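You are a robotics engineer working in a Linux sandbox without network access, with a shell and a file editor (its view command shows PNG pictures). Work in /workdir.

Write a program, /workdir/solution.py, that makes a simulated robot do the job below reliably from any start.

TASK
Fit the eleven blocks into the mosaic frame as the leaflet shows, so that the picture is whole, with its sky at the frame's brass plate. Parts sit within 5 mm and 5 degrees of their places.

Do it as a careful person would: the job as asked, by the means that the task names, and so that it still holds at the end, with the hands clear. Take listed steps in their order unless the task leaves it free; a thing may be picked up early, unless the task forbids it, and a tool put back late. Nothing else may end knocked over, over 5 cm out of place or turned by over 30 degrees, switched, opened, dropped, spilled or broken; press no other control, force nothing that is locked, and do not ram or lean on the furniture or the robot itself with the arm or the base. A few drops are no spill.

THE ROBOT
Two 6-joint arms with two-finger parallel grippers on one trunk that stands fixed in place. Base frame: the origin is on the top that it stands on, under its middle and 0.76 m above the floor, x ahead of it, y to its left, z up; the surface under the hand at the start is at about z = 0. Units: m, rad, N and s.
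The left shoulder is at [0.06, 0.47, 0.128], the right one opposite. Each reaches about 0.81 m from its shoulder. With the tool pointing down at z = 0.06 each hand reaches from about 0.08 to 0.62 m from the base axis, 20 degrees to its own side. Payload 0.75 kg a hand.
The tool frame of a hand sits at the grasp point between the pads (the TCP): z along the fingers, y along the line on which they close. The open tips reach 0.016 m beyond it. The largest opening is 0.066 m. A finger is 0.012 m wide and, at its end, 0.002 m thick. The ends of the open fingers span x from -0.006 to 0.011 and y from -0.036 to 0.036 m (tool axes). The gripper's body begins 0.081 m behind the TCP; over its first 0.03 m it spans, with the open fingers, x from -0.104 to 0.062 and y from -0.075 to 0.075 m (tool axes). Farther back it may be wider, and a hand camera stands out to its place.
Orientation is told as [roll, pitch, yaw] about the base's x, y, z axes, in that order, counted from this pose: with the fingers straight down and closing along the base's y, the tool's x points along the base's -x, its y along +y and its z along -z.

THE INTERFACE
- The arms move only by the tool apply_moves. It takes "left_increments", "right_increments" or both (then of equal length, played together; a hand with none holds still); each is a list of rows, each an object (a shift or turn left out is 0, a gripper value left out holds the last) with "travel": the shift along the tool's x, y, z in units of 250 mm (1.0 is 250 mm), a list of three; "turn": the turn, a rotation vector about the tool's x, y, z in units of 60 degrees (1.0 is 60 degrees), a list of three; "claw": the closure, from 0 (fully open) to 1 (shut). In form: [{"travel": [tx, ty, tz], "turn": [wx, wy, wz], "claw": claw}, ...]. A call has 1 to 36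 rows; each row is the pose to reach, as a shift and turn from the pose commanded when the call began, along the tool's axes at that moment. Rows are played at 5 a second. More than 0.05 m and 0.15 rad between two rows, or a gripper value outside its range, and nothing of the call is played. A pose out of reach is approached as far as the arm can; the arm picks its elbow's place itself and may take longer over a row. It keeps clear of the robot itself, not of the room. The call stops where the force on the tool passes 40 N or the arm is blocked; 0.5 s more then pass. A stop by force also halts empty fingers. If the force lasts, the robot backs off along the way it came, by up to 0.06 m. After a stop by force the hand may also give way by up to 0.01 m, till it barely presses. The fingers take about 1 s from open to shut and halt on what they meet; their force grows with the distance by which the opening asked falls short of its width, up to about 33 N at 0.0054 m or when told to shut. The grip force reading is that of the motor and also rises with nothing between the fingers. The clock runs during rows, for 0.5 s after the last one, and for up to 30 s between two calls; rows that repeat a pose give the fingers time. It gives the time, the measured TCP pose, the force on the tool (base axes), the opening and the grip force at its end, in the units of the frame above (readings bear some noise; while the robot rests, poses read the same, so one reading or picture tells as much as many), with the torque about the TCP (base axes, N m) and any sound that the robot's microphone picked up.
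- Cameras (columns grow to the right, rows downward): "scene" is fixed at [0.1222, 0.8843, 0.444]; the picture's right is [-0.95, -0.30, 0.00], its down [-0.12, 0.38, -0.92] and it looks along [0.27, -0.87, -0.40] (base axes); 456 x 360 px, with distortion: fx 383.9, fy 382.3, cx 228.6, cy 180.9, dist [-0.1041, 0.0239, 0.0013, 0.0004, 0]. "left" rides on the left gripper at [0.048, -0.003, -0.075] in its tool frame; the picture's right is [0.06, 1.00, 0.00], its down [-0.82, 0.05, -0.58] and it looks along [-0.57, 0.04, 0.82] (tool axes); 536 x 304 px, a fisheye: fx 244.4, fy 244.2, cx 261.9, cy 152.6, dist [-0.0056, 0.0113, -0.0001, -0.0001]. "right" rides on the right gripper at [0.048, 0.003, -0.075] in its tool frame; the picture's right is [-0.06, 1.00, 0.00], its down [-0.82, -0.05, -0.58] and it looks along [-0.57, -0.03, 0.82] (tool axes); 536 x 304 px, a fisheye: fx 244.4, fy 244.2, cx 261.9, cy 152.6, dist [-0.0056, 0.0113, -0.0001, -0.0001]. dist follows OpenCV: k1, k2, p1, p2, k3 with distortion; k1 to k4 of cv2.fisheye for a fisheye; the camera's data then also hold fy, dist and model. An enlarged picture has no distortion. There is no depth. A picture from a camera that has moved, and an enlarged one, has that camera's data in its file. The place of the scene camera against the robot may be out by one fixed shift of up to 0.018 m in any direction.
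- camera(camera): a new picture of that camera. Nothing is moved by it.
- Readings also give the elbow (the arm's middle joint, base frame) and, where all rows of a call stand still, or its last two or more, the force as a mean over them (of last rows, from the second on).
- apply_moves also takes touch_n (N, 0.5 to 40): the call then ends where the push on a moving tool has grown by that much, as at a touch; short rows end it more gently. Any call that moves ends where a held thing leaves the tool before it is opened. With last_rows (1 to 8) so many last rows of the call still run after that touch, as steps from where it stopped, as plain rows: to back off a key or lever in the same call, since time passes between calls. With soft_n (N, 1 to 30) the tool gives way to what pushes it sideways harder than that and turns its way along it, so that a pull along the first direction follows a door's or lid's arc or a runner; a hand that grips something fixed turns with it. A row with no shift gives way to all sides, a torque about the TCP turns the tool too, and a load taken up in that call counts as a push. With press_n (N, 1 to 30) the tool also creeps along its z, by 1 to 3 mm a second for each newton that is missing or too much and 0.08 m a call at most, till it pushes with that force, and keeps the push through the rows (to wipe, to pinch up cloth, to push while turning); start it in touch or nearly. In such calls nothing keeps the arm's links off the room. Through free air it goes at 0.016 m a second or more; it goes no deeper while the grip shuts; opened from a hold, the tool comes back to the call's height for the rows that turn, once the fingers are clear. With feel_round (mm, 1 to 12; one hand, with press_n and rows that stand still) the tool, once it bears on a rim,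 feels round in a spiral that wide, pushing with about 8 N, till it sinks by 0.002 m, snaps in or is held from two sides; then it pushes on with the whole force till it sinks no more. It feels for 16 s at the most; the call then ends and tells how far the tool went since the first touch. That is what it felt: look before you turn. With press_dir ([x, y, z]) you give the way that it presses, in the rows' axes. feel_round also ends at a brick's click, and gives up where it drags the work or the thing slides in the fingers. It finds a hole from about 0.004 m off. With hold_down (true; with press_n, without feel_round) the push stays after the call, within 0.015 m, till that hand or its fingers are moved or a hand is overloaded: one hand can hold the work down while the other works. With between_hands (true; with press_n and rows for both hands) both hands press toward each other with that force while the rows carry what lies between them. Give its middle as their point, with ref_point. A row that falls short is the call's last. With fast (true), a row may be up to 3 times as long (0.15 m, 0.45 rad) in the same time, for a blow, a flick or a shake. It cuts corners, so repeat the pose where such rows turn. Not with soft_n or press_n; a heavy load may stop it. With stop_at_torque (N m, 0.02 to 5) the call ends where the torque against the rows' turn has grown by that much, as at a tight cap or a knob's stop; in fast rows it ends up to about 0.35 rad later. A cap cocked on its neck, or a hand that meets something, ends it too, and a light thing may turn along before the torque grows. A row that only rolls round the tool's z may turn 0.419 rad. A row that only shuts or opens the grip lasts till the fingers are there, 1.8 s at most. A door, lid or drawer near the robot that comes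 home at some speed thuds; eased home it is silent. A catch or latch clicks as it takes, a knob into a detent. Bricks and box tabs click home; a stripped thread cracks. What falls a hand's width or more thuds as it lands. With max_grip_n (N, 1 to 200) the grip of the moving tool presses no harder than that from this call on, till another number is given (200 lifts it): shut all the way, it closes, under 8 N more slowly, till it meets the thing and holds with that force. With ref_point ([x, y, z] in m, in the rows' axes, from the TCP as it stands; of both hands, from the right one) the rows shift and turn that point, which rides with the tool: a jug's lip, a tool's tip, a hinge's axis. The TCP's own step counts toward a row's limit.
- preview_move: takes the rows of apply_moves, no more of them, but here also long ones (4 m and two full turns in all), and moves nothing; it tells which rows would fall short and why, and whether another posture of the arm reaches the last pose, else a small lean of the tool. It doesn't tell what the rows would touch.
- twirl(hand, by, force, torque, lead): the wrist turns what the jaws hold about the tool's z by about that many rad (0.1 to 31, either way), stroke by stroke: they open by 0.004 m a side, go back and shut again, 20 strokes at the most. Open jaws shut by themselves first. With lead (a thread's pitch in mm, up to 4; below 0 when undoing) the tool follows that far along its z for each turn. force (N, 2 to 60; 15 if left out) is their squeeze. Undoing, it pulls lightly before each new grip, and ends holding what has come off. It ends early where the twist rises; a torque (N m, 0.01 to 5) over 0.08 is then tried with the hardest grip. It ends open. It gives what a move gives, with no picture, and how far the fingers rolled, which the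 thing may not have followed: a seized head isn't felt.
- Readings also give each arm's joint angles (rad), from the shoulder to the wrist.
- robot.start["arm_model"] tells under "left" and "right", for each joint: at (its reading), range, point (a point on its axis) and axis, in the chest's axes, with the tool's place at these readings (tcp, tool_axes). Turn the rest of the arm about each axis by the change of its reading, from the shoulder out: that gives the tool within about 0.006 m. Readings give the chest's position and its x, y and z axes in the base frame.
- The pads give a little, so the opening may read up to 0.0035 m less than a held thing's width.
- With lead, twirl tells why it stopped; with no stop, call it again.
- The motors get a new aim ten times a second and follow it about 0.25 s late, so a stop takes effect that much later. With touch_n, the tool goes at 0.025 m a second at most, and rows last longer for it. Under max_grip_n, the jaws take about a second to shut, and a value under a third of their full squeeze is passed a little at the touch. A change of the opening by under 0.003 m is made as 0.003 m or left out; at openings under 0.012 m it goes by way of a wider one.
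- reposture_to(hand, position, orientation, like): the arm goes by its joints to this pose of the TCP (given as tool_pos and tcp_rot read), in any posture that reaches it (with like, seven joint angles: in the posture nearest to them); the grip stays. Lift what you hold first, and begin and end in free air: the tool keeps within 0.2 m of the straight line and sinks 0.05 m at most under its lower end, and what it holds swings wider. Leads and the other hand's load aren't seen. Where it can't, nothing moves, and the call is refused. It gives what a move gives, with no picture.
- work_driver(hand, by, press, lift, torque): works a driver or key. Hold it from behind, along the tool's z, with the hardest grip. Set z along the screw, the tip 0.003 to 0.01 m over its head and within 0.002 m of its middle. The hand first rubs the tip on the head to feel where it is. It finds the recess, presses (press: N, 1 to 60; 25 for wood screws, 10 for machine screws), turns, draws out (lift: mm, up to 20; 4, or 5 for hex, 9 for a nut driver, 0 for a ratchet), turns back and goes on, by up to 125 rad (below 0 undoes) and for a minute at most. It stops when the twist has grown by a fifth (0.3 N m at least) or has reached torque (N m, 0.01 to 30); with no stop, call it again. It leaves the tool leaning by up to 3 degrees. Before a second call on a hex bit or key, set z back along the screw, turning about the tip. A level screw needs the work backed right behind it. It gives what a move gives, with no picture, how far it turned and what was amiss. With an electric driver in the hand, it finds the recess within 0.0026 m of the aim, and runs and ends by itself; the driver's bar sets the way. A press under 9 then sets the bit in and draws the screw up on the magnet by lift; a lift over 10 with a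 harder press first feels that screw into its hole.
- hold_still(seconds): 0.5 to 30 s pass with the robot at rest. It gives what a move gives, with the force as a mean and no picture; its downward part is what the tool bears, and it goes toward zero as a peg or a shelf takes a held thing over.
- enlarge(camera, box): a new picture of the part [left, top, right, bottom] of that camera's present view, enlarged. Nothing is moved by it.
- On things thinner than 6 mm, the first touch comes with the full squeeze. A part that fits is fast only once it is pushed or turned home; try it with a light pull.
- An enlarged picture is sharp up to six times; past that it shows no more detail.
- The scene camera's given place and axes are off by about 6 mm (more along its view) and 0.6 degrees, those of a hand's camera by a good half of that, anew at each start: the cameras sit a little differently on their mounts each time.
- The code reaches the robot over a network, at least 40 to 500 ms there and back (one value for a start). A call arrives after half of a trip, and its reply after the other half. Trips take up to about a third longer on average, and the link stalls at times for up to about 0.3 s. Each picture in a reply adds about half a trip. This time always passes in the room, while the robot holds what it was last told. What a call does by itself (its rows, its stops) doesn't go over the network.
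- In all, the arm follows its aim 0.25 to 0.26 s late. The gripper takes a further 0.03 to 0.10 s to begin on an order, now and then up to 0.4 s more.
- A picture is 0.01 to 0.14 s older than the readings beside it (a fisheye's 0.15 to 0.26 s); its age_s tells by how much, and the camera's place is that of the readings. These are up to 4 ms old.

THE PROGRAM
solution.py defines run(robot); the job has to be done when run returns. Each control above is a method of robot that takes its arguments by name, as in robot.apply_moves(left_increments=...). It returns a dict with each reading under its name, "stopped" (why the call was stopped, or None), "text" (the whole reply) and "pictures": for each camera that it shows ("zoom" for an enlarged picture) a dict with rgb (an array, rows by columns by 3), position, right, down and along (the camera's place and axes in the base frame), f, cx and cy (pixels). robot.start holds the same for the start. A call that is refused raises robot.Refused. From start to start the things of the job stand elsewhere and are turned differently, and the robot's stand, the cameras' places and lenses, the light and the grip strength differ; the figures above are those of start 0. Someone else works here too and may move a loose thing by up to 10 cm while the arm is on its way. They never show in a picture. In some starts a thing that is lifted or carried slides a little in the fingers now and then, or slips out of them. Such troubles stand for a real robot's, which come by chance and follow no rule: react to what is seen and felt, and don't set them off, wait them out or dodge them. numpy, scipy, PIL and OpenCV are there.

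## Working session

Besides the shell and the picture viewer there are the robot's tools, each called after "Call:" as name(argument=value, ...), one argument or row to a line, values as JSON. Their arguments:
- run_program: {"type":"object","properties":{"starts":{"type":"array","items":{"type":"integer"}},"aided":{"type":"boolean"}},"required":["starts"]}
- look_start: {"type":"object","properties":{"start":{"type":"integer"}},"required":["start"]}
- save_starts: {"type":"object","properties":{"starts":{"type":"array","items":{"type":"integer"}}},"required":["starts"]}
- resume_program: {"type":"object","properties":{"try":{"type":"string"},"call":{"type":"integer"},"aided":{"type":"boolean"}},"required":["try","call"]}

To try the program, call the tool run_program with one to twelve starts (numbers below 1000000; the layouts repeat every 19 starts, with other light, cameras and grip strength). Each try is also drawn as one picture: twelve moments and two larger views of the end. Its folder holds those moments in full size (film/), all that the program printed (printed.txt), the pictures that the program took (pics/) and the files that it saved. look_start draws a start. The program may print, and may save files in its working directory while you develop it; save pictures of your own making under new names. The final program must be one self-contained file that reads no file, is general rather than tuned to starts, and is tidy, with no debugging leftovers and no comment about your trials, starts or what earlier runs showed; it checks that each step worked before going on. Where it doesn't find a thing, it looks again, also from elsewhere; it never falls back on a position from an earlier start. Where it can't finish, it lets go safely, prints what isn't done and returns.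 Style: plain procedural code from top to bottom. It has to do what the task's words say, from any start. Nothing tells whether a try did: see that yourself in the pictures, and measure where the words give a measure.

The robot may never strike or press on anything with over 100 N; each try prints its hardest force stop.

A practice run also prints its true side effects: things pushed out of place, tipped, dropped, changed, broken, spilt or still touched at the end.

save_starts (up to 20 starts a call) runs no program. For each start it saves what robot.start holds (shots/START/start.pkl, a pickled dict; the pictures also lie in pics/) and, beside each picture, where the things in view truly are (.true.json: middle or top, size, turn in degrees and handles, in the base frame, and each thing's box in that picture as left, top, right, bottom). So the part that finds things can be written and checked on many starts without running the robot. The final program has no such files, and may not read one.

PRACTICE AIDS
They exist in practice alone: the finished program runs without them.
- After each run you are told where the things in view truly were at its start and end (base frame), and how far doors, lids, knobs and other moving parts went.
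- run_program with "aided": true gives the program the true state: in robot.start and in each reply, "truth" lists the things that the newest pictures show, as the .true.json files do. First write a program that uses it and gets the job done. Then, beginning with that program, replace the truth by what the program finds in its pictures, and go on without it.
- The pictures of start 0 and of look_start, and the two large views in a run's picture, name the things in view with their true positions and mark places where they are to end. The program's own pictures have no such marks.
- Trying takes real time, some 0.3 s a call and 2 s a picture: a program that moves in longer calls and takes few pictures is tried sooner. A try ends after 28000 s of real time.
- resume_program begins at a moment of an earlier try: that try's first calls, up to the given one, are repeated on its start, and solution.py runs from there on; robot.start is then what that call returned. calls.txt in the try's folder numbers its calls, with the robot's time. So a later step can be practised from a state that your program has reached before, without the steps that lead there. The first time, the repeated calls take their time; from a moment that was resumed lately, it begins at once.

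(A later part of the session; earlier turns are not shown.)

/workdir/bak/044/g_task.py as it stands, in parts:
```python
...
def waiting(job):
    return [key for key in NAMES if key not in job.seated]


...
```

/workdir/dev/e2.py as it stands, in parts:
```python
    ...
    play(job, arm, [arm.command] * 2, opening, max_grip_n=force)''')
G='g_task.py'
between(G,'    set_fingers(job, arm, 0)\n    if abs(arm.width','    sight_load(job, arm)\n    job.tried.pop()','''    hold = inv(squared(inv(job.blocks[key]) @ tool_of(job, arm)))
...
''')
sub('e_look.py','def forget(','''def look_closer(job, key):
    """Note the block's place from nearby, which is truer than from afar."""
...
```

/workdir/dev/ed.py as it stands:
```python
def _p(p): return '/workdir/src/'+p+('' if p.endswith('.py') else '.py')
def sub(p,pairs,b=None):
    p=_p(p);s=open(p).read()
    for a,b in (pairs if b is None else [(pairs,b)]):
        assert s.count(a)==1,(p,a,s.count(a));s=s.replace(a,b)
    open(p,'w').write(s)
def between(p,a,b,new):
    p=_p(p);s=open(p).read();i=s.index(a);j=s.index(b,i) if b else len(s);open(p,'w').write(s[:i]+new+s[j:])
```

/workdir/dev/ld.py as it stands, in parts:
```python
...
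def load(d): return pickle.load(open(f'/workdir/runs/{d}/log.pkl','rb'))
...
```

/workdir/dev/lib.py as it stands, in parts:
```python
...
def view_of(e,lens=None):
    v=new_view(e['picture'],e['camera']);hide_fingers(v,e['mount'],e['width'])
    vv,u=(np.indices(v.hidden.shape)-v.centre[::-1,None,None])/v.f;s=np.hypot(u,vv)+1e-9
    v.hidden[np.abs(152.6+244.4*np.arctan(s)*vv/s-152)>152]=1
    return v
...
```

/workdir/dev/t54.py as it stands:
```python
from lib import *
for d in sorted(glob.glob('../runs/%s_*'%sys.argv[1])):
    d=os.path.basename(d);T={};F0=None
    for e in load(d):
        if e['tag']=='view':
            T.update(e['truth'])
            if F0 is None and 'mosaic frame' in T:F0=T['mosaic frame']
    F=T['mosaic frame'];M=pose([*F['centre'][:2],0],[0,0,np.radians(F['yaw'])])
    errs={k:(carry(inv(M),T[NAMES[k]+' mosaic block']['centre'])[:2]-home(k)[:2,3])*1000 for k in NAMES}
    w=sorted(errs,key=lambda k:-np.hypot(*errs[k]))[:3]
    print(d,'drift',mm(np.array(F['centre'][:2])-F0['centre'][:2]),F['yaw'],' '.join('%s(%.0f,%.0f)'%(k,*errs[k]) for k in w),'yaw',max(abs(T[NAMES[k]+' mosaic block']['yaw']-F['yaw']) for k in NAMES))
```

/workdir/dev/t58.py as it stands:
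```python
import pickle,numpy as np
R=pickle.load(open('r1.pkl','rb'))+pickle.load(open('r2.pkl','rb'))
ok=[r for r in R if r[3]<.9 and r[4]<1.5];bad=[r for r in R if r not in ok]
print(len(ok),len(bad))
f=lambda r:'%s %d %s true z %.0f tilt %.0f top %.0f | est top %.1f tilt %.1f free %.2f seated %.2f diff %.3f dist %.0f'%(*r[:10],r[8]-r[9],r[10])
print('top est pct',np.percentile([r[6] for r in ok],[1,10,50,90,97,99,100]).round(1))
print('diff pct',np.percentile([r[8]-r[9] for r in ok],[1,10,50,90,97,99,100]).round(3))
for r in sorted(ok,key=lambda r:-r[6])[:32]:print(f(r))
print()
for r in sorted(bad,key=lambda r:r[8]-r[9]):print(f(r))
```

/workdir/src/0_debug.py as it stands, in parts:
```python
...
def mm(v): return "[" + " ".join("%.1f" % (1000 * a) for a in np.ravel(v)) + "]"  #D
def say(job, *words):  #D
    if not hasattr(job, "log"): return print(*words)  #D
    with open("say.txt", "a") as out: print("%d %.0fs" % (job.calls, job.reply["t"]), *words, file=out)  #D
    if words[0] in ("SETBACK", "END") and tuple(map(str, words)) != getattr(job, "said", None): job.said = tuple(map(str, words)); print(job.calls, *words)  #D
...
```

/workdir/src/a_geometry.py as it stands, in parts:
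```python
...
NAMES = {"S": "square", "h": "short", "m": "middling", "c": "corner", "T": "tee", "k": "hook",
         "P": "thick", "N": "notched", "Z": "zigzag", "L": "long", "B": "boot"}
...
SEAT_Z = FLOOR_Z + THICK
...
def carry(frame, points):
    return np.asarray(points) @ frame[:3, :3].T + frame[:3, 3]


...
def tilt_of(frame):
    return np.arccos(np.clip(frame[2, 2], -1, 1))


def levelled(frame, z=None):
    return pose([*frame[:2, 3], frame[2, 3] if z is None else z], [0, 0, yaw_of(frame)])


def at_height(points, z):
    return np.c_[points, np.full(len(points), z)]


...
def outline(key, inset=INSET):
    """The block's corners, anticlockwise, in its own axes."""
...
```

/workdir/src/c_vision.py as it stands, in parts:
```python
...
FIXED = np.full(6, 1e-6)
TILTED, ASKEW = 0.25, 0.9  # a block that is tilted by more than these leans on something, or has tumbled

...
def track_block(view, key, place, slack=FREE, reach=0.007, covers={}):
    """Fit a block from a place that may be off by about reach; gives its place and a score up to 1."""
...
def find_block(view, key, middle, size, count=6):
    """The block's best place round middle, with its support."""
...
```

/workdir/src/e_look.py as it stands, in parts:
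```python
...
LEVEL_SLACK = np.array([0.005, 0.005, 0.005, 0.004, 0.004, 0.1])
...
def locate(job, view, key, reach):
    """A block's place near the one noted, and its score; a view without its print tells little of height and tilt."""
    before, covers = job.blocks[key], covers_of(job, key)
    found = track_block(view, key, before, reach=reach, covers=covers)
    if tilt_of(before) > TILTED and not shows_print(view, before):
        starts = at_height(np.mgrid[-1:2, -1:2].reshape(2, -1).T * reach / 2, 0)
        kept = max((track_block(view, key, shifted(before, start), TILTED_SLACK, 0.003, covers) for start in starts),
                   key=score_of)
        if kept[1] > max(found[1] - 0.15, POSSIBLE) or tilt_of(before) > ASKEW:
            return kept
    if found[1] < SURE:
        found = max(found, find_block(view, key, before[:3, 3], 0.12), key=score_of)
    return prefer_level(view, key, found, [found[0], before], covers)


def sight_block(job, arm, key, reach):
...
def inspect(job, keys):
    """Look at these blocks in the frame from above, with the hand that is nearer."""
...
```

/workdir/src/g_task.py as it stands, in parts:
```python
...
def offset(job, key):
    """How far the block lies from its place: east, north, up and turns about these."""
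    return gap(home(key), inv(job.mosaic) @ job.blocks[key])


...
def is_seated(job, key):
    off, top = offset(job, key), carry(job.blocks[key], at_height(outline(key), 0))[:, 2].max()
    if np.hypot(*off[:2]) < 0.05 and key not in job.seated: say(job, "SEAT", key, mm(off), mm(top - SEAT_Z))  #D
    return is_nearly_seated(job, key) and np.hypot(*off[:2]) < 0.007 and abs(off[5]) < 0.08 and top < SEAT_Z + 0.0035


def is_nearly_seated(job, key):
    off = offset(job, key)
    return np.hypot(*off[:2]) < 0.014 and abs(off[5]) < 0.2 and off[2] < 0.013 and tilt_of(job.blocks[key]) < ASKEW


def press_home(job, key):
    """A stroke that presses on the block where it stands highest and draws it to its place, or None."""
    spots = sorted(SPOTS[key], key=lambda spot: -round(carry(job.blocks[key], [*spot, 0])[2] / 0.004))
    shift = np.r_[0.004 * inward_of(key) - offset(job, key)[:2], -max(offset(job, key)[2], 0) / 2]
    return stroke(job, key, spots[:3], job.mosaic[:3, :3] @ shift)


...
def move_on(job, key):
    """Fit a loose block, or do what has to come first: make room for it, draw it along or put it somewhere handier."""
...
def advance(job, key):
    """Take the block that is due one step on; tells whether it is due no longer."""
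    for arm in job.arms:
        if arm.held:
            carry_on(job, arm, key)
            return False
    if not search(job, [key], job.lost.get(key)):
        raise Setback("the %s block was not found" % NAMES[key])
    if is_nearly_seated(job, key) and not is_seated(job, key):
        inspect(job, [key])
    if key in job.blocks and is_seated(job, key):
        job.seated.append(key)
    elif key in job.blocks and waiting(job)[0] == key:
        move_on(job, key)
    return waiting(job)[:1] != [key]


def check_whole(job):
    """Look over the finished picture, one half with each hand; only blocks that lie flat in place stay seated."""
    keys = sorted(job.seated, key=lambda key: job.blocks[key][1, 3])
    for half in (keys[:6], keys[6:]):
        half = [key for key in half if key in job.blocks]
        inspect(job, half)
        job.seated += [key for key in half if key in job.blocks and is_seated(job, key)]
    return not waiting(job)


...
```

```bash
cd /workdir; sed -n 260,370p src/c_vision.py; cd dev; python3 t58.py | cut -c1-170
```

```text
        result = fit(view, {key: place}, {key: slack}, part, models={key: body_edges(view, key, place, beyond)},
                     covers=covers)
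        place = result.places[key]
    points = glimpse(view, place, covers)
    colours, met = looks(key, place, view.camera[:3, 3], points)
    if met.sum() < 40:
        return place, 0
    misses = colour_features(colours_at(view, points[met])) - colour_features(colours[met])
    misses -= np.clip(np.median(misses, 0), [-0.08, -0.12, -0.25], [0.08, 0.12, 0.25])
    alike = np.exp(-(misses ** 2).sum(1) / 0.2 ** 2).mean()
    score = 0.6 * result.agreement + 0.4 * alike + 0.2 * result.support[key][PRINT] ** 2
    return place, score * min(1, 0.5 + result.share[key])


def shows_print(view, place):
    """Whether the view shows enough of the block's print to fit it by that."""
    eye = carry(inv(place), view.camera[:3, 3])
    return tilt_of(place) < ASKEW and eye[2] > (0.3 if tilt_of(place) < TILTED else 0.6) * np.linalg.norm(eye)


def track_block(view, key, place, slack=FREE, reach=0.007, covers={}):
    """Fit a block from a place that may be off by about reach; gives its place and a score up to 1."""
    pixels = reach * view.f / max(carry(inv(view.camera), place[:3, 3])[2], 0.05)
    reaches = np.r_[np.geomspace(max(pixels, 4), 3, 5), 2.5]
    if not shows_print(view, place):
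        return track_body(view, key, place, slack, reaches, covers)
    result = fit(view, {key: place}, {key: slack}, reaches, covers=covers)
    return result.places[key], block_score(view, result, key, covers)


def find_block(view, key, middle, size, count=6):
    """The block's best place round middle, with its support."""
    best = (pose(middle), 0)
    starts = guesses(view, key, middle, size, count)
    leans = [(0, 0, 0)] + [(0.35 * np.cos(a), 0.35 * np.sin(a), 0) for a in np.arange(4) * np.pi / 2]
    for lean in leans:
        for start in starts:
            place, support = track_block(view, key, start @ pose(turn=lean))
            if support > best[1] and 0.005 < place[2, 3] < 0.08 and tilt_of(place) < ASKEW:
                best = (place, support)
            if best[1] > 0.75:
                return best
    return best


def tumbled_guesses(view, key, middle, size):
    """For each way that the block can have tumbled, its likeliest place within a square round middle, with a score."""
    grain, guessed = 2.5 * MM, []
    features = top_view(view, middle, size + 24.5 * grain, grain)[0]
    lines = edge_features(features)
    points = middle + at_height(np.mgrid[-24:25, -24:25].reshape(2, -1).T[:, ::-1] * grain, 0)
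    for attitude in attitudes(key):
        for yaw in np.arange(24) * np.pi / 12:
            place = pose(middle, rot([0, 0, yaw]) @ attitude)
            body = carry(place, wires(key)[0])
            place = shifted(place, [*middle[:2] - body.mean(0)[:2], BOARD_Z - body[:, 2].min()])
            colours, met = looks(key, place, view.camera[:3, 3], points)
            colours = colour_features(cv2.GaussianBlur(colours.reshape(49, 49, 3), (0, 0), 0.7))
            rim, mask = edge_features(colours), np.float32(np.dstack([met.reshape(49, 49)] * 3))
            scores = (cv2.matchTemplate(lines, rim, cv2.TM_CCORR) / (np.linalg.norm(rim, axis=2).sum() + 30)
                      - 1.5 * cv2.matchTemplate(features, colours, cv2.TM_SQDIFF, mask=mask) / met.sum())
            _, score, _, spot = cv2.minMaxLoc(scores)
            guessed.append((shifted(place, [*np.array(spot) * grain - size, 0]), score))
    return guessed


def find_tumbled(view, key, middle, covers):
    """The places round middle at which the block may have tumbled, with their scores, the best first."""
    guessed = [guess for x in (-0.035, 0.035) for y in (-0.07, 0, 0.07)
               for guess in tumbled_guesses(view, key, middle + [x, y, 0], 0.04)]
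    guessed.sort(key=score_of, reverse=True)
    found = [track_block(view, key, place, covers=covers) for place, _ in guessed[:24]]
    return sorted((each for each in found if tilt_of(each[0]) > ASKEW), key=score_of, reverse=True)


def triangulate(views, key, place, covers):
    """Fit a block to views from several sides; gives its place and its mean score in those that show it."""
    for slack in (FREE, FREE / 10):
        normal, pull, scores = 0.001 * np.eye(6), np.zeros(6), []
        for view in views:
            found, score = track_block(view, key, place, slack, covers=covers)
            sight = np.r_[gap(view.camera, found)[:3], 0, 0, 0]
            weight = score ** 4 * (np.eye(6) - 0.99 * np.outer(sight, sight) / (sight @ sight))
            normal, pull, scores = normal + weight, pull + weight @ gap(place, found), scores + [score] * int(score > 0)
        place = nudged(place, np.linalg.solve(normal, pull))
    return place, sum(scores) / max(len(scores), 2)


def find_frame(view, middle, size):
    """The frame's place with its brass plate to the north, or None."""
    results = [fit(view, {"frame": shifted(start, [0, 0, lift - middle[2]])}, {"frame": FREE * [1, 1, 1, 0.3, 0.3, 1]},
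                   [24, 16, 12, 8, 6, 4, 3, 2.5])
               for start in guesses(view, "frame", middle, size, 4) for lift in (0, -0.015, 0.015)]
    place = max(results, key=lambda r: r.support["frame"][BORDER] * r.share["frame"]).places["frame"]
    either = [fit(view, {"frame": place @ pose(turn=[0, 0, yaw])}, {"frame": FREE}, [3, 2.5]) for yaw in (0, np.pi)]
    wrong, right = sorted(either, key=lambda r: r.support["frame"][PLATE])
    support = right.support["frame"]
    if support[BORDER] > 0.6 and right.share["frame"] > 0.72 and support[PLATE] > wrong.support["frame"][PLATE] + 0.1:
        return right.places["frame"]
    return None


def find_mount(view, mount, width):
    """The camera's true place on the hand, from where it sees the fingers, and its score."""
    bare = [SimpleNamespace(**dict(vars(view), camera=mount @ pose(shift), hidden=0 * view.hidden))
            for shift in np.mgrid[-1:2, -1:2, -3:4].reshape(3, -1).T * 0.006]
    results = [fit(each, {"fingers": np.eye(4)}, {"fingers": FIXED}, [24, 16, 10, 6, 4, 3, 3],
                   np.array([0.005] * 3 + [0.004] * 3), {"fingers": finger_edges(width)}) for each in bare]
    return max(((result.camera, result.support["fingers"][BORDER]) for result in results), key=score_of)
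613 38
top est pct [-4.4 -0.7 -0.1  1.3  3.2  4.6 22.1]
diff pct [-0.031 -0.007  0.002  0.051  0.083  0.135  0.206]
030_start122 398 L true z 0 tilt 0 top 0 | est top 22.1 tilt 19.8 free 0.57 seated 0.49 diff 0.078 dist 138
047_start395 517 L true z 0 tilt 0 top 0 | est top 21.7 tilt 10.5 free 0.53 seated 0.51 diff 0.022 dist 139
046_start386 436 L true z 0 tilt 0 top 0 | est top 18.4 tilt 9.1 free 0.58 seated 0.60 diff -0.016 dist 133
047_start397 435 L true z 0 tilt 0 top 0 | est top 11.2 tilt 10.9 free 0.60 seated 0.57 diff 0.026 dist 148
046_start390 390 L true z 0 tilt 0 top 0 | est top 8.7 tilt 0.0 free 0.51 seated 0.55 diff -0.033 dist 139
030_start105 105 h true z 0 tilt 0 top 0 | est top 6.1 tilt 0.0 free 0.70 seated 0.67 diff 0.030 dist 217
049_start451 552 k true z 0 tilt 0 top 0 | est top 4.6 tilt 0.0 free 0.74 seated 0.75 diff -0.011 dist 217
049_start451 532 k true z 0 tilt 0 top 0 | est top 4.4 tilt 0.0 free 0.75 seated 0.75 diff -0.003 dist 216
046_start388 140 m true z 0 tilt 0 top 0 | est top 4.3 tilt 3.1 free 0.87 seated 0.83 diff 0.037 dist 140
044_start243 87 h true z 0 tilt 0 top 0 | est top 4.1 tilt 1.6 free 0.86 seated 0.80 diff 0.054 dist 133
049_start452 234 m true z 0 tilt 0 top 0 | est top 4.1 tilt 3.6 free 0.69 seated 0.67 diff 0.024 dist 128
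030_start113 140 m true z 0 tilt 0 top 0 | est top 4.1 tilt 3.2 free 0.88 seated 0.80 diff 0.083 dist 135
049_start444 601 k true z 0 tilt 0 top 0 | est top 3.8 tilt 0.0 free 0.76 seated 0.74 diff 0.022 dist 211
046_start385 370 P true z 0 tilt 0 top 0 | est top 3.5 tilt 2.4 free 0.73 seated 0.69 diff 0.034 dist 131
049_start445 277 P true z 0 tilt 0 top 0 | est top 3.5 tilt 2.4 free 0.72 seated 0.67 diff 0.050 dist 132
049_start444 585 k true z 0 tilt 0 top 0 | est top 3.4 tilt 0.0 free 0.77 seated 0.75 diff 0.017 dist 211
038_start224 180 m true z 0 tilt 0 top 0 | est top 3.3 tilt 2.5 free 0.88 seated 0.83 diff 0.045 dist 139
049_start455 133 m true z 0 tilt 0 top 0 | est top 3.3 tilt 2.3 free 0.88 seated 0.84 diff 0.045 dist 138
049_start444 577 k true z 0 tilt 0 top 0 | est top 3.2 tilt 0.0 free 0.76 seated 0.75 diff 0.002 dist 211
030_start112 112 h true z 0 tilt 0 top 0 | est top 3.2 tilt 2.6 free 0.80 seated 0.74 diff 0.056 dist 143
030_start105 288 P true z 0 tilt 0 top 0 | est top 3.0 tilt 2.2 free 0.73 seated 0.69 diff 0.038 dist 135
049_start437 246 T true z 0 tilt 0 top 0 | est top 3.0 tilt 0.0 free 0.80 seated 0.62 diff 0.177 dist 135
047_start406 305 T true z 0 tilt 0 top 0 | est top 3.0 tilt 2.9 free 0.85 seated 0.84 diff 0.004 dist 136
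046_start391 222 T true z 0 tilt 0 top 0 | est top 2.9 tilt 0.0 free 0.79 seated 0.61 diff 0.183 dist 138
049_start444 365 P true z 0 tilt 0 top 0 | est top 2.9 tilt 2.0 free 0.81 seated 0.75 diff 0.064 dist 125
049_start444 603 k true z 0 tilt 0 top 0 | est top 2.9 tilt 0.0 free 0.77 seated 0.73 diff 0.038 dist 141
049_start451 332 P true z 0 tilt 0 top 0 | est top 2.8 tilt 2.7 free 0.76 seated 0.69 diff 0.070 dist 118
046_start390 447 B true z 0 tilt 0 top 0 | est top 2.7 tilt 1.1 free 0.81 seated 0.77 diff 0.041 dist 143
030_start105 102 h true z 0 tilt 0 top 0 | est top 2.7 tilt 0.9 free 0.75 seated 0.75 diff -0.007 dist 143
049_start445 205 T true z 0 tilt 0 top 0 | est top 2.7 tilt 0.0 free 0.80 seated 0.63 diff 0.167 dist 138
046_start385 372 P true z 0 tilt 0 top 0 | est top 2.6 tilt 2.4 free 0.75 seated 0.70 diff 0.047 dist 205
030_start105 117 h true z 0 tilt 0 top 0 | est top 2.5 tilt 0.0 free 0.71 seated 0.71 diff 0.000 dist 143

049_start445 373 Z true z 5 tilt 7 top 10 | est top -1.7 tilt 0.0 free 0.72 seated 0.71 diff 0.010 dist 200
049_start419 152 h true z 5 tilt 11 top 10 | est top 10.2 tilt 12.3 free 0.90 seated 0.81 diff 0.086 dist 151
049_start445 371 Z true z 5 tilt 7 top 10 | est top 7.1 tilt 5.3 free 0.78 seated 0.68 diff 0.094 dist 144
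049_start419 160 h true z 5 tilt 11 top 10 | est top 10.2 tilt 12.2 free 0.90 seated 0.80 diff 0.098 dist 146
049_start445 360 Z true z 5 tilt 7 top 10 | est top 9.5 tilt 6.7 free 0.76 seated 0.65 diff 0.116 dist 192
038_start222 561 B true z 5 tilt 7 top 10 | est top 10.1 tilt 7.2 free 0.88 seated 0.76 diff 0.118 dist 144
049_start445 357 Z true z 5 tilt 7 top 10 | est top 11.1 tilt 8.2 free 0.65 seated 0.53 diff 0.118 dist 145
038_start222 559 B true z 5 tilt 7 top 10 | est top 8.8 tilt 6.8 free 0.84 seated 0.72 diff 0.128 dist 192
049_start445 362 Z true z 5 tilt 7 top 10 | est top 8.7 tilt 6.0 free 0.81 seated 0.67 diff 0.132 dist 147
030_start114 569 B true z 5 tilt 11 top 10 | est top 10.9 tilt 12.1 free 0.86 seated 0.70 diff 0.156 dist 141
047_start398 135 m true z 5 tilt 7 top 10 | est top 9.5 tilt 6.8 free 0.86 seated 0.69 diff 0.172 dist 158
038_start222 556 B true z 5 tilt 7 top 10 | est top 8.9 tilt 6.5 free 0.88 seated 0.70 diff 0.179 dist 141
047_start397 101 h true z 6 tilt 12 top 11 | est top 11.3 tilt 13.0 free 0.91 seated 0.73 diff 0.179 dist 142
047_start397 111 h true z 6 tilt 12 top 11 | est top 11.5 tilt 13.0 free 0.89 seated 0.71 diff 0.183 dist 134
047_start398 144 m true z 5 tilt 7 top 10 | est top 10.4 tilt 7.2 free 0.86 seated 0.67 diff 0.188 dist 151
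030_start114 560 B true z 5 tilt 11 top 10 | est top 10.6 tilt 11.9 free 0.87 seated 0.67 diff 0.193 dist 148
030_start106 137 m true z 5 tilt 7 top 10 | est top 10.9 tilt 7.7 free 0.89 seated 0.68 diff 0.210 dist 158
030_start106 128 m true z 5 tilt 7 top 10 | est top 12.8 tilt 8.6 free 0.90 seated 0.68 diff 0.213 dist 162
030_start114 555 B true z 5 tilt 11 top 10 | est top 10.1 tilt 11.1 free 0.89 seated 0.66 diff 0.234 dist 139
047_start398 130 m true z 5 tilt 7 top 10 | est top 7.4 tilt 0.0 free 0.78 seated 0.55 diff 0.238 dist 131
030_start114 558 B true z 5 tilt 11 top 10 | est top 10.1 tilt 11.8 free 0.83 seated 0.59 diff 0.244 dist 192
030_start114 571 B true z 5 tilt 11 top 10 | est top 9.8 tilt 11.9 free 0.85 seated 0.60 diff 0.248 dist 194
047_start395 165 m true z 5 tilt 7 top 10 | est top 10.1 tilt 7.4 free 0.93 seated 0.67 diff 0.258 dist 148
047_start395 156 m true z 5 tilt 8 top 11 | est top 10.4 tilt 7.8 free 0.93 seated 0.67 diff 0.258 dist 154
047_start398 147 m true z 5 tilt 7 top 10 | est top 11.1 tilt 7.4 free 0.83 seated 0.57 diff 0.265 dist 215
047_start395 168 m true z 5 tilt 7 top 10 | est top 10.5 tilt 7.2 free 0.88 seated 0.60 diff 0.283 dist 212
030_start106 123 m true z 5 tilt 7 top 10 | est top 10.4 tilt 6.1 free 0.85 seated 0.56 diff 0.292 dist 139
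047_start398 132 m true z 5 tilt 7 top 10 | est top 11.6 tilt 7.7 free 0.85 seated 0.55 diff 0.293 dist 216
030_start106 140 m true z 5 tilt 7 top 10 | est top 11.9 tilt 6.7 free 0.85 seated 0.54 diff 0.302 dist 221
030_start106 125 m true z 5 tilt 7 top 10 | est top 11.7 tilt 7.0 free 0.86 seated 0.56 diff 0.304 dist 224
049_start419 145 h true z 5 tilt 11 top 10 | est top 8.1 tilt 8.0 free 0.65 seated 0.34 diff 0.304 dist 148
047_start395 153 m true z 5 tilt 8 top 11 | est top 11.7 tilt 8.0 free 0.88 seated 0.57 diff 0.315 dist 212
047_start395 151 m true z 5 tilt 8 top 11 | est top 10.9 tilt 6.7 free 0.90 seated 0.56 diff 0.339 dist 133
047_start397 95 h true z 6 tilt 12 top 11 | est top 10.6 tilt 12.2 free 0.72 seated 0.38 diff 0.345 dist 134
047_start397 98 h true z 6 tilt 12 top 11 | est top 13.2 tilt 11.9 free 0.87 seated 0.52 diff 0.354 dist 209
047_start397 114 h true z 6 tilt 12 top 11 | est top 12.9 tilt 11.9 free 0.89 seated 0.52 diff 0.372 dist 210
049_start419 163 h true z 5 tilt 11 top 10 | est top 12.1 tilt 10.9 free 0.88 seated 0.50 diff 0.380 dist 216
049_start419 149 h true z 5 tilt 11 top 10 | est top 12.4 tilt 10.8 free 0.87 seated 0.49 diff 0.383 dist 216
```

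```bash
cd /workdir/dev; cat > t59.py <<'E'
from lib import *
def top(k,p): return (carry(p,at_height(outline(k),0))[:,2].max()-SEAT_Z)*1000
for d in sorted(sum([glob.glob('../runs/%s_*'%a) for a in sys.argv[1:]],[])):
    d=os.path.basename(d)
    try:
        calls=[int(l.split()[0]) for l in open('../runs/%s/say.txt'%d) if ' inspect ' in l]
        calls=[c for c in set(calls) if calls.count(c)==1]
        if not calls: continue
        L=load(d)
    except Exception: continue
    for e in L:
        if e['tag']!='view' or e['call'] not in calls or 'frame_fit' not in e: continue
        v=view_of(e);v.camera=e['frame_fit'].camera
        for k,p in e['found'].items():
            t=e['truth'].get(NAMES[k]+' mosaic block')
            if not t: continue
            b=e['blocks'][k];covers={o:q for o,q in e['blocks'].items() if o!=k}
            f=track_block(v,k,b,reach=.005,covers=covers)
            lv=max((track_block(v,k,levelled(s),LEVEL_SLACK,.003,covers) for s in (f[0],b)),key=score_of)
            print(d,e['call'],k,'TRUE z %.0f tilt %.0f'%(t['centre'][2]*1000-31,t['tilt']),'| before top %.1f tilt %.1f | free top %.1f tilt %.1f %.2f | level top %.1f %.2f | apart %.1f'%(top(k,b),np.degrees(tilt_of(b)),top(k,f[0]),np.degrees(tilt_of(f[0])),f[1],top(k,lv[0]),lv[1],np.degrees(np.arccos(min(1,b[:3,2]@f[0][:3,2])))))
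    del L
E
python3 t59.py 030 038 044 045 046 047 048 049
```

```text
030_start101 522 h TRUE z 0 tilt 0 | before top -6.1 tilt 3.7 | free top -5.3 tilt 4.3 0.90 | level top -6.8 0.83 | apart 1.3
030_start105 105 h TRUE z 0 tilt 0 | before top 2.7 tilt 0.9 | free top 8.3 tilt 0.9 0.71 | level top 6.1 0.71 | apart 0.9
030_start106 125 m TRUE z 5 tilt 7 | before top 10.4 tilt 6.1 | free top 11.7 tilt 7.0 0.86 | level top 12.9 0.68 | apart 1.1
030_start106 140 m TRUE z 5 tilt 7 | before top 10.9 tilt 7.7 | free top 11.9 tilt 6.7 0.85 | level top 14.6 0.69 | apart 1.2
030_start106 155 m TRUE z 5 tilt 7 | before top 9.6 tilt 7.1 | free top 11.4 tilt 7.1 0.86 | level top 8.2 0.67 | apart 0.3
030_start113 142 m TRUE z 0 tilt 0 | before top 4.1 tilt 3.2 | free top 2.5 tilt 0.9 0.86 | level top 0.9 0.86 | apart 2.3
030_start114 558 B TRUE z 5 tilt 11 | before top 10.1 tilt 11.1 | free top 10.1 tilt 11.8 0.83 | level top 7.7 0.72 | apart 1.0
030_start114 571 B TRUE z 5 tilt 11 | before top 10.9 tilt 12.1 | free top 9.8 tilt 11.9 0.85 | level top 8.0 0.72 | apart 0.6
030_start114 585 B TRUE z 5 tilt 11 | before top 10.5 tilt 11.8 | free top 9.3 tilt 11.9 0.85 | level top 7.1 0.75 | apart 0.7
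030_start122 401 L TRUE z 0 tilt 0 | before top 22.1 tilt 19.8 | free top 38.3 tilt 17.1 0.51 | level top 4.8 0.77 | apart 13.2
038_start222 559 B TRUE z 5 tilt 7 | before top 8.9 tilt 6.5 | free top 8.8 tilt 6.8 0.84 | level top -0.2 0.71 | apart 0.7
046_start384 543 L TRUE z 0 tilt 0 | before top 3.6 tilt 8.4 | free top -0.3 tilt 0.5 0.90 | level top -0.6 0.88 | apart 8.0
046_start385 372 P TRUE z 0 tilt 0 | before top 3.5 tilt 2.4 | free top 2.6 tilt 2.4 0.76 | level top -0.2 0.71 | apart 1.6
046_start386 439 L TRUE z 0 tilt 0 | before top 18.4 tilt 9.1 | free top 34.4 tilt 14.8 0.52 | level top 4.7 0.76 | apart 6.3
046_start388 142 m TRUE z 0 tilt 0 | before top 4.3 tilt 3.1 | free top 2.8 tilt 0.8 0.86 | level top 1.1 0.86 | apart 2.3
046_start389 578 L TRUE z 0 tilt 0 | before top 5.8 tilt 18.8 | free top 0.5 tilt 0.9 0.78 | level top 0.0 0.79 | apart 18.3
046_start390 393 L TRUE z 0 tilt 0 | before top 8.7 tilt 0.0 | free top 4.1 tilt 1.8 0.74 | level top 1.2 0.74 | apart 1.8
046_start391 484 L TRUE z 0 tilt 0 | before top 3.5 tilt 9.9 | free top -1.2 tilt 0.5 0.78 | level top -1.7 0.78 | apart 10.2
047_start395 153 m TRUE z 5 tilt 8 | before top 10.9 tilt 6.7 | free top 11.7 tilt 8.0 0.88 | level top 7.8 0.64 | apart 1.4
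047_start395 168 m TRUE z 5 tilt 7 | before top 10.1 tilt 7.4 | free top 10.5 tilt 7.2 0.89 | level top 7.4 0.67 | apart 0.2
047_start395 182 m TRUE z 5 tilt 7 | before top 9.7 tilt 6.2 | free top 10.3 tilt 7.5 0.89 | level top 7.3 0.66 | apart 1.3
047_start395 520 L TRUE z 0 tilt 0 | before top 21.7 tilt 10.5 | free top 38.4 tilt 16.1 0.56 | level top 5.7 0.80 | apart 5.8
047_start395 632 L TRUE z 0 tilt 0 | before top 3.6 tilt 14.6 | free top 0.1 tilt 1.0 0.86 | level top -0.6 0.85 | apart 15.0
047_start396 552 B TRUE z 0 tilt 0 | before top 11.1 tilt 4.6 | free top 0.4 tilt 0.8 0.80 | level top -0.5 0.79 | apart 4.5
047_start397 98 h TRUE z 6 tilt 12 | before top 10.6 tilt 12.2 | free top 13.2 tilt 11.9 0.87 | level top 7.8 0.61 | apart 1.4
047_start397 114 h TRUE z 6 tilt 12 | before top 11.5 tilt 13.0 | free top 12.9 tilt 11.9 0.89 | level top 7.8 0.60 | apart 1.7
047_start397 130 h TRUE z 6 tilt 12 | before top 11.3 tilt 12.8 | free top 12.8 tilt 12.3 0.88 | level top 7.6 0.59 | apart 1.2
047_start397 438 L TRUE z 0 tilt 0 | before top 11.2 tilt 10.9 | free top -0.2 tilt 1.6 0.89 | level top -0.4 0.85 | apart 11.9
047_start398 132 m TRUE z 5 tilt 7 | before top 7.4 tilt 0.0 | free top 11.6 tilt 7.7 0.85 | level top 7.7 0.65 | apart 7.6
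047_start398 147 m TRUE z 5 tilt 7 | before top 10.4 tilt 7.2 | free top 11.1 tilt 7.4 0.84 | level top 11.1 0.67 | apart 0.8
047_start402 566 L TRUE z 0 tilt 0 | before top 3.7 tilt 7.1 | free top 0.6 tilt 1.1 0.84 | level top 0.6 0.81 | apart 6.0
047_start402 574 L TRUE z 0 tilt 0 | before top 3.6 tilt 6.9 | free top 0.7 tilt 1.1 0.83 | level top 0.3 0.80 | apart 6.2
049_start419 149 h TRUE z 5 tilt 11 | before top 8.1 tilt 8.0 | free top 12.4 tilt 10.8 0.87 | level top 7.1 0.58 | apart 3.4
049_start419 163 h TRUE z 5 tilt 11 | before top 10.2 tilt 12.2 | free top 12.1 tilt 10.9 0.88 | level top 7.7 0.71 | apart 1.7
049_start419 178 h TRUE z 5 tilt 11 | before top 10.1 tilt 12.1 | free top 12.0 tilt 10.9 0.87 | level top 8.0 0.70 | apart 1.3
049_start444 568 L TRUE z 0 tilt 0 | before top 3.5 tilt 15.5 | free top 1.0 tilt 1.0 0.80 | level top 0.3 0.81 | apart 15.4
049_start444 577 k TRUE z 0 tilt 0 | before top 3.5 tilt 0.1 | free top 3.4 tilt 0.2 0.76 | level top 3.2 0.76 | apart 0.1
049_start444 585 k TRUE z 0 tilt 0 | before top 4.1 tilt 0.0 | free top 3.6 tilt 0.4 0.77 | level top 3.4 0.77 | apart 0.3
049_start444 592 L TRUE z 0 tilt 0 | before top 3.7 tilt 16.1 | free top 1.0 tilt 0.9 0.80 | level top 0.5 0.80 | apart 15.5
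049_start444 601 k TRUE z 0 tilt 0 | before top 4.4 tilt 0.0 | free top 4.1 tilt 0.5 0.76 | level top 3.8 0.76 | apart 0.5
049_start444 621 k TRUE z 0 tilt 0 | before top 4.4 tilt 0.1 | free top 3.1 tilt 0.3 0.78 | level top 3.2 0.77 | apart 0.3
049_start444 629 k TRUE z 0 tilt 0 | before top 4.4 tilt 0.0 | free top 3.0 tilt 0.1 0.77 | level top 3.1 0.78 | apart 0.0
049_start444 637 k TRUE z 0 tilt 0 | before top 4.3 tilt 0.0 | free top 2.9 tilt 0.4 0.77 | level top 2.6 0.77 | apart 0.4
049_start444 645 k TRUE z 0 tilt 0 | before top 4.3 tilt 0.1 | free top 3.3 tilt 0.4 0.77 | level top 3.4 0.76 | apart 0.4
049_start444 648 L TRUE z 0 tilt 0 | before top 3.6 tilt 15.9 | free top 0.8 tilt 0.9 0.79 | level top 0.4 0.78 | apart 15.9
049_start444 657 k TRUE z 0 tilt 0 | before top 4.1 tilt 0.1 | free top 3.4 tilt 0.5 0.77 | level top 3.5 0.77 | apart 0.4
049_start444 665 k TRUE z 0 tilt 0 | before top 4.3 tilt 0.0 | free top 3.4 tilt 0.4 0.78 | level top 3.4 0.78 | apart 0.3
049_start444 673 k TRUE z 0 tilt 0 | before top 4.3 tilt 0.0 | free top 3.3 tilt 0.3 0.77 | level top 3.5 0.77 | apart 0.3
049_start444 691 k TRUE z 0 tilt 0 | before top 4.1 tilt 0.1 | free top 3.7 tilt 0.7 0.76 | level top 3.6 0.75 | apart 0.6
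049_start444 710 k TRUE z 0 tilt 0 | before top 3.9 tilt 0.1 | free top 3.4 tilt 0.8 0.77 | level top 3.4 0.78 | apart 0.7
049_start444 718 k TRUE z 0 tilt 0 | before top 4.1 tilt 0.0 | free top 3.4 tilt 0.5 0.77 | level top 3.4 0.77 | apart 0.5
049_start444 726 k TRUE z 0 tilt 0 | before top 4.2 tilt 0.1 | free top 2.9 tilt 0.7 0.77 | level top 3.2 0.78 | apart 0.7
049_start445 360 Z TRUE z 5 tilt 7 | before top 11.1 tilt 8.2 | free top 9.5 tilt 6.7 0.76 | level top -2.1 0.70 | apart 5.7
049_start445 373 Z TRUE z 5 tilt 7 | before top 7.1 tilt 5.3 | free top 5.1 tilt 5.1 0.73 | level top -1.7 0.73 | apart 1.5
049_start451 532 k TRUE z 0 tilt 0 | before top 3.7 tilt 0.0 | free top 4.2 tilt 0.3 0.75 | level top 4.4 0.74 | apart 0.2
049_start451 552 k TRUE z 0 tilt 0 | before top 4.4 tilt 0.1 | free top 4.1 tilt 0.6 0.75 | level top 4.6 0.74 | apart 0.5
049_start451 571 k TRUE z 0 tilt 0 | before top 3.8 tilt 0.0 | free top 3.8 tilt 1.0 0.72 | level top 4.3 0.72 | apart 1.0
049_start451 590 k TRUE z 0 tilt 0 | before top 4.4 tilt 0.1 | free top 3.5 tilt 1.5 0.70 | level top 4.4 0.74 | apart 1.5
049_start451 610 k TRUE z 0 tilt 0 | before top 4.5 tilt 0.1 | free top 3.5 tilt 1.3 0.74 | level top 4.4 0.75 | apart 1.2
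049_start451 629 k TRUE z 0 tilt 0 | before top 4.3 tilt 0.1 | free top 3.6 tilt 1.3 0.72 | level top 4.5 0.72 | apart 1.2
049_start451 648 k TRUE z 0 tilt 0 | before top 4.5 tilt 0.1 | free top 3.5 tilt 1.3 0.72 | level top 4.4 0.75 | apart 1.3
049_start451 668 k TRUE z 0 tilt 0 | before top 4.2 tilt 0.1 | free top 3.8 tilt 1.3 0.73 | level top 4.5 0.75 | apart 1.2
049_start451 688 k TRUE z 0 tilt 0 | before top 3.6 tilt 0.1 | free top 3.5 tilt 1.6 0.73 | level top 4.1 0.73 | apart 1.6
049_start451 707 k TRUE z 0 tilt 0 | before top 4.2 tilt 0.1 | free top 3.2 tilt 2.0 0.72 | level top 3.8 0.73 | apart 1.9
049_start451 726 k TRUE z 0 tilt 0 | before top 4.0 tilt 0.1 | free top 3.4 tilt 1.8 0.72 | level top 4.1 0.74 | apart 1.7
049_start451 745 k TRUE z 0 tilt 0 | before top 4.1 tilt 0.1 | free top 3.5 tilt 1.9 0.72 | level top 4.2 0.72 | apart 1.8
049_start452 237 m TRUE z 0 tilt 0 | before top 4.1 tilt 3.6 | free top 0.2 tilt 1.2 0.81 | level top 0.5 0.84 | apart 2.5
```

```bash
cd /workdir/dev; cat > t60.py <<'E'
from lib import *
def top(k,p): return (carry(p,at_height(outline(k),0))[:,2].max()-SEAT_Z)*1000
n=0
for d in sorted(sum([glob.glob('../runs/%s_*'%a) for a in sys.argv[1:]],[])):
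    d=os.path.basename(d)
    try:
        calls={(int(l.split()[0]),l.split()[3]) for l in open('../runs/%s/say.txt'%d) if ' inspect ' in l or ' sight ' in l}
        L=load(d)
    except Exception: continue
    for e in L:
        if e['tag']!='view': continue
        for k,p in e['found'].items():
            t=e['truth'].get(NAMES[k]+' mosaic block')
            if not t or (e['call'],k) not in calls or k not in e['blocks']: continue
            b=e['blocks'][k]
            if tilt_of(b)<.07: continue
            n+=1
            if tilt_of(p)>.02: continue
            v=view_of(e)
            if 'frame_fit' in e and e['frame_fit'].agreement>.5: v.camera=e['frame_fit'].camera
            covers={o:q for o,q in e['blocks'].items() if o!=k}
            f=track_block(v,k,b,reach=.007,covers=covers)
            lv=max((track_block(v,k,levelled(s),LEVEL_SLACK,.003,covers) for s in (f[0],b)),key=score_of)
            ap=np.degrees(np.arccos(min(1,b[:3,2]@f[0][:3,2])))
            if ap<4:print(d,e['call'],k,'TRUE z %.0f tilt %.0f'%(t['centre'][2]*1000-31,t['tilt']),'| before top %.1f tilt %.1f | free top %.1f tilt %.1f %.2f | level top %.1f %.2f | apart %.1f'%(top(k,b),np.degrees(tilt_of(b)),top(k,f[0]),np.degrees(tilt_of(f[0])),f[1],top(k,lv[0]),lv[1],ap))
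    del L
print(n)
E
python3 t60.py 030 038 044 045 046 047 048 049
```

```text
030_start101 98 h TRUE z -21 tilt 0 | before top -5.9 tilt 26.3 | free top -4.3 tilt 25.8 0.02 | level top -10.8 0.02 | apart 0.9
038_start211 79 h TRUE z -12 tilt 0 | before top -8.9 tilt 4.2 | free top -10.4 tilt 1.2 0.89 | level top -11.1 0.86 | apart 3.2
038_start216 161 h TRUE z -12 tilt 0 | before top -10.8 tilt 4.4 | free top -11.2 tilt 1.4 0.95 | level top -11.6 0.95 | apart 3.1
038_start223 46 m TRUE z -12 tilt 0 | before top -8.1 tilt 4.2 | free top -6.0 tilt 6.4 0.02 | level top -11.3 0.02 | apart 3.6
038_start223 260 m TRUE z -12 tilt 0 | before top -9.8 tilt 4.4 | free top -10.7 tilt 1.8 0.92 | level top -12.2 0.95 | apart 2.7
038_start229 61 m TRUE z -12 tilt 0 | before top -7.7 tilt 33.4 | free top -13.3 tilt 33.8 0.11 | level top -23.1 0.14 | apart 1.5
045_start318 49 m TRUE z -12 tilt 5 | before top -9.5 tilt 4.0 | free top -8.9 tilt 4.1 0.65 | level top -12.1 0.65 | apart 1.0
046_start381 427 Z TRUE z -12 tilt 0 | before top -8.2 tilt 5.1 | free top -10.9 tilt 1.8 0.80 | level top -12.2 0.77 | apart 3.3
046_start382 76 h TRUE z -12 tilt 0 | before top -9.9 tilt 4.6 | free top -11.6 tilt 1.0 0.86 | level top -12.1 0.86 | apart 3.7
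049_start445 373 Z TRUE z 5 tilt 7 | before top 7.1 tilt 5.3 | free top 5.4 tilt 5.2 0.73 | level top -1.7 0.73 | apart 1.5
049_start451 621 k TRUE z 0 tilt 0 | before top 5.9 tilt 4.3 | free top 4.5 tilt 3.7 0.77 | level top 0.4 0.77 | apart 0.6
049_start452 95 h TRUE z -8 tilt 90 | before top -1.3 tilt 19.2 | free top 2.7 tilt 19.3 -0.09 | level top -4.4 -0.09 | apart 0.5
306
```

```bash
cd /workdir/dev; cat > e61.py <<'E'
from ed import *
sub('e_look.py', '''        found = max(found, find_block(view, key, before[:3, 3], 0.12), key=score_of)
    return prefer_level''', '''        found = max(found, find_block(view, key, before[:3, 3], 0.12), key=score_of)
    elif tilt_of(before) > CANTED and np.linalg.norm(found[0][:3, 2] - before[:3, 2]) < CANTED / 2:
        return found  # two views agree on the tilt
    return prefer_level''')
sub('c_vision.py', '''TILTED, ASKEW = 0.25, 0.9  # a block that is tilted by more than these leans on something, or has tumbled''',
'''CANTED, TILTED, ASKEW = 0.075, 0.25, 0.9  # tilted more, a block lies on an edge, leans on something, or has tumbled''')
sub('g_task.py', [('''    off, top = offset(job, key), carry(job.blocks[key], at_height(outline(key), 0))[:, 2].max()
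    if np.hypot(*off[:2]) < 0.05 and key not in job.seated: say(job, "SEAT", key, mm(off), mm(top - SEAT_Z))  #D
    return is_nearly_seated(job, key) and np.hypot(*off[:2]) < 0.007 and abs(off[5]) < 0.08 and top < SEAT_Z + 0.0035
''', '''    """Whether the block lies in its place; one that rests on the rim or a neighbour stands 10 mm higher or more."""
    off, top = offset(job, key), carry(job.blocks[key], at_height(outline(key), 0))[:, 2].max() - SEAT_Z
    if np.hypot(*off[:2]) < 0.05 and key not in job.seated: say(job, "SEAT", key, mm(off), mm(top))  #D
    return (is_nearly_seated(job, key) and np.hypot(*off[:2]) < 0.007 and abs(off[5]) < 0.08
            and top < (0.0045 if tilt_of(job.blocks[key]) > CANTED else 0.0065))
'''), ('''def press_home(job, key):''', '''def confirm(job, key):
    """Note the block as seated if it is seen to be so; one that seems nearly so gets a look of its own first."""
    if key in job.blocks and is_nearly_seated(job, key) and not is_seated(job, key):
        inspect(job, [key])
    if key in job.blocks and is_seated(job, key):
        job.seated.append(key)


def press_home(job, key):'''), ('''    if is_nearly_seated(job, key) and not is_seated(job, key):
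        inspect(job, [key])
    if key in job.blocks and is_seated(job, key):
        job.seated.append(key)
    elif key in job.blocks and waiting(job)[0] == key:
        move_on(job, key)
''', '''    confirm(job, key)
    if key in job.blocks and waiting(job)[:1] == [key]:
        move_on(job, key)
'''), ('''        job.seated += [key for key in half if key in job.blocks and is_seated(job, key)]
''', '''        for key in sorted(half, key=lambda key: key not in job.blocks or not is_seated(job, key)):
            confirm(job, key)
''')])
E
python3 e61.py; cd ..; grep -n "def waiting" -A6 src/*.py; ./build.sh final; python3 dev/lint.py; ./build.sh; cd dev; python3 t54.py 049
```

```text
src/f_plan.py:213:def waiting(job):
src/f_plan.py-214-    return [key for key in NAMES if key not in job.seated]
src/f_plan.py-215-
src/f_plan.py-216-
src/f_plan.py-217-def plan(job, key, choice):
src/f_plan.py-218-    """The arm, the grip and, if the block must be put down on its way or is not yet due, the place for that."""
src/f_plan.py-219-    place, everything, rest = job.blocks[key], scenery(job, job.blocks), scenery(job, covers_of(job, key))
2162 lines
unused top ['run']
twice []
2226 lines
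049_start400 drift [1.0 0.0] -90.0 L(-0,2) P(-1,1) N(-1,1) yaw 1.0
049_start419 drift [2.0 2.0] -90.0 B(-2,1) P(-2,1) h(-2,-0) yaw 1.0
049_start437 drift [2.0 2.0] -90.0 h(-2,1) B(-2,0) P(-1,1) yaw 1.0
049_start438 drift [4.0 6.0] -90.0 N(-1,2) L(-1,2) T(0,2) yaw 1.0
049_start440 drift [2.0 3.0] -90.0 P(-1,1) B(-1,1) T(0,1) yaw 0.0
049_start442 drift [3.0 3.0] -90.0 P(-2,1) B(-2,1) Z(-2,1) yaw 1.0
049_start444 drift [1.0 2.0] -90.0 P(-2,1) N(-1,1) m(-1,1) yaw 1.0
049_start445 drift [3.0 4.0] -90.0 P(-2,1) L(-1,2) m(-2,-0) yaw 1.0
049_start450 drift [2.0 4.0] -90.0 L(-1,2) P(-0,2) N(-1,1) yaw 1.0
049_start451 drift [1.0 1.0] -90.0 k(-4,1) P(-3,2) c(-3,1) yaw 0.0
049_start452 drift [2.0 2.0] -90.0 P(-3,1) N(-2,1) Z(-2,1) yaw 1.0
049_start455 drift [2.0 2.0] -90.0 B(-2,1) L(-1,2) N(-1,1) yaw 1.0
```

```bash
cd /workdir; cat dev/t54.py; ls runs/049_start438 runs/049_start438/film; cat runs/049_start438/printed.txt | tail -40 | cut -c1-600
```

```text
from lib import *
for d in sorted(glob.glob('../runs/%s_*'%sys.argv[1])):
    d=os.path.basename(d);T={};F0=None
    for e in load(d):
        if e['tag']=='view':
            T.update(e['truth'])
            if F0 is None and 'mosaic frame' in T:F0=T['mosaic frame']
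    F=T['mosaic frame'];M=pose([*F['centre'][:2],0],[0,0,np.radians(F['yaw'])])
    errs={k:(carry(inv(M),T[NAMES[k]+' mosaic block']['centre'])[:2]-home(k)[:2,3])*1000 for k in NAMES}
    w=sorted(errs,key=lambda k:-np.hypot(*errs[k]))[:3]
    print(d,'drift',mm(np.array(F['centre'][:2])-F0['centre'][:2]),F['yaw'],' '.join('%s(%.0f,%.0f)'%(k,*errs[k]) for k in w),'yaw',max(abs(T[NAMES[k]+' mosaic block']['yaw']-F['yaw']) for k in NAMES))
runs/049_start438:
calls.txt
film
film.png
log.pkl
pics
printed.txt
say.txt
solution.py

runs/049_start438/film:
00_0s.png
01_28s.png
02_57s.png
03_114s.png
04_146s.png
05_190s.png
06_240s.png
07_298s.png
08_376s.png
09_492s.png
10_606s.png
11_726s.png
The picture is whole.
520 END kBcPZmhLNTS worst 2.9 mm 1.3 deg
```

View /workdir/runs/049_start438/film.png

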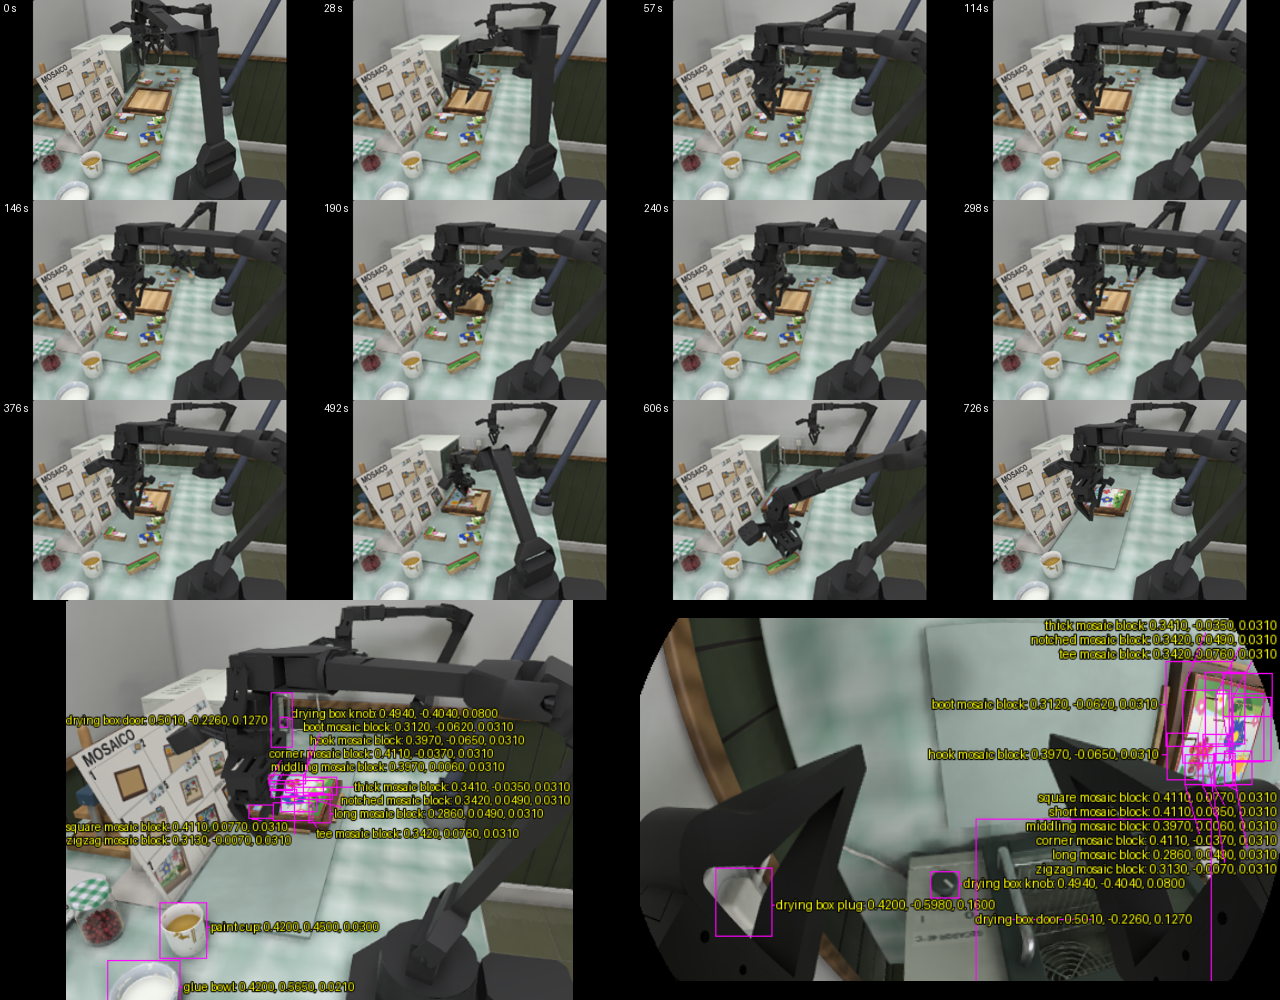

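```bash
cd /workdir; python3 - <<'E'
import json,glob
f=sorted(glob.glob('shots/1/pics/*.true.json'))
print(f)
for t in json.load(open(f[0])): print(t)
E
```

```text
['shots/1/pics/000_left.true.json', 'shots/1/pics/000_right.true.json', 'shots/1/pics/000_scene.true.json']
time_s
things
```

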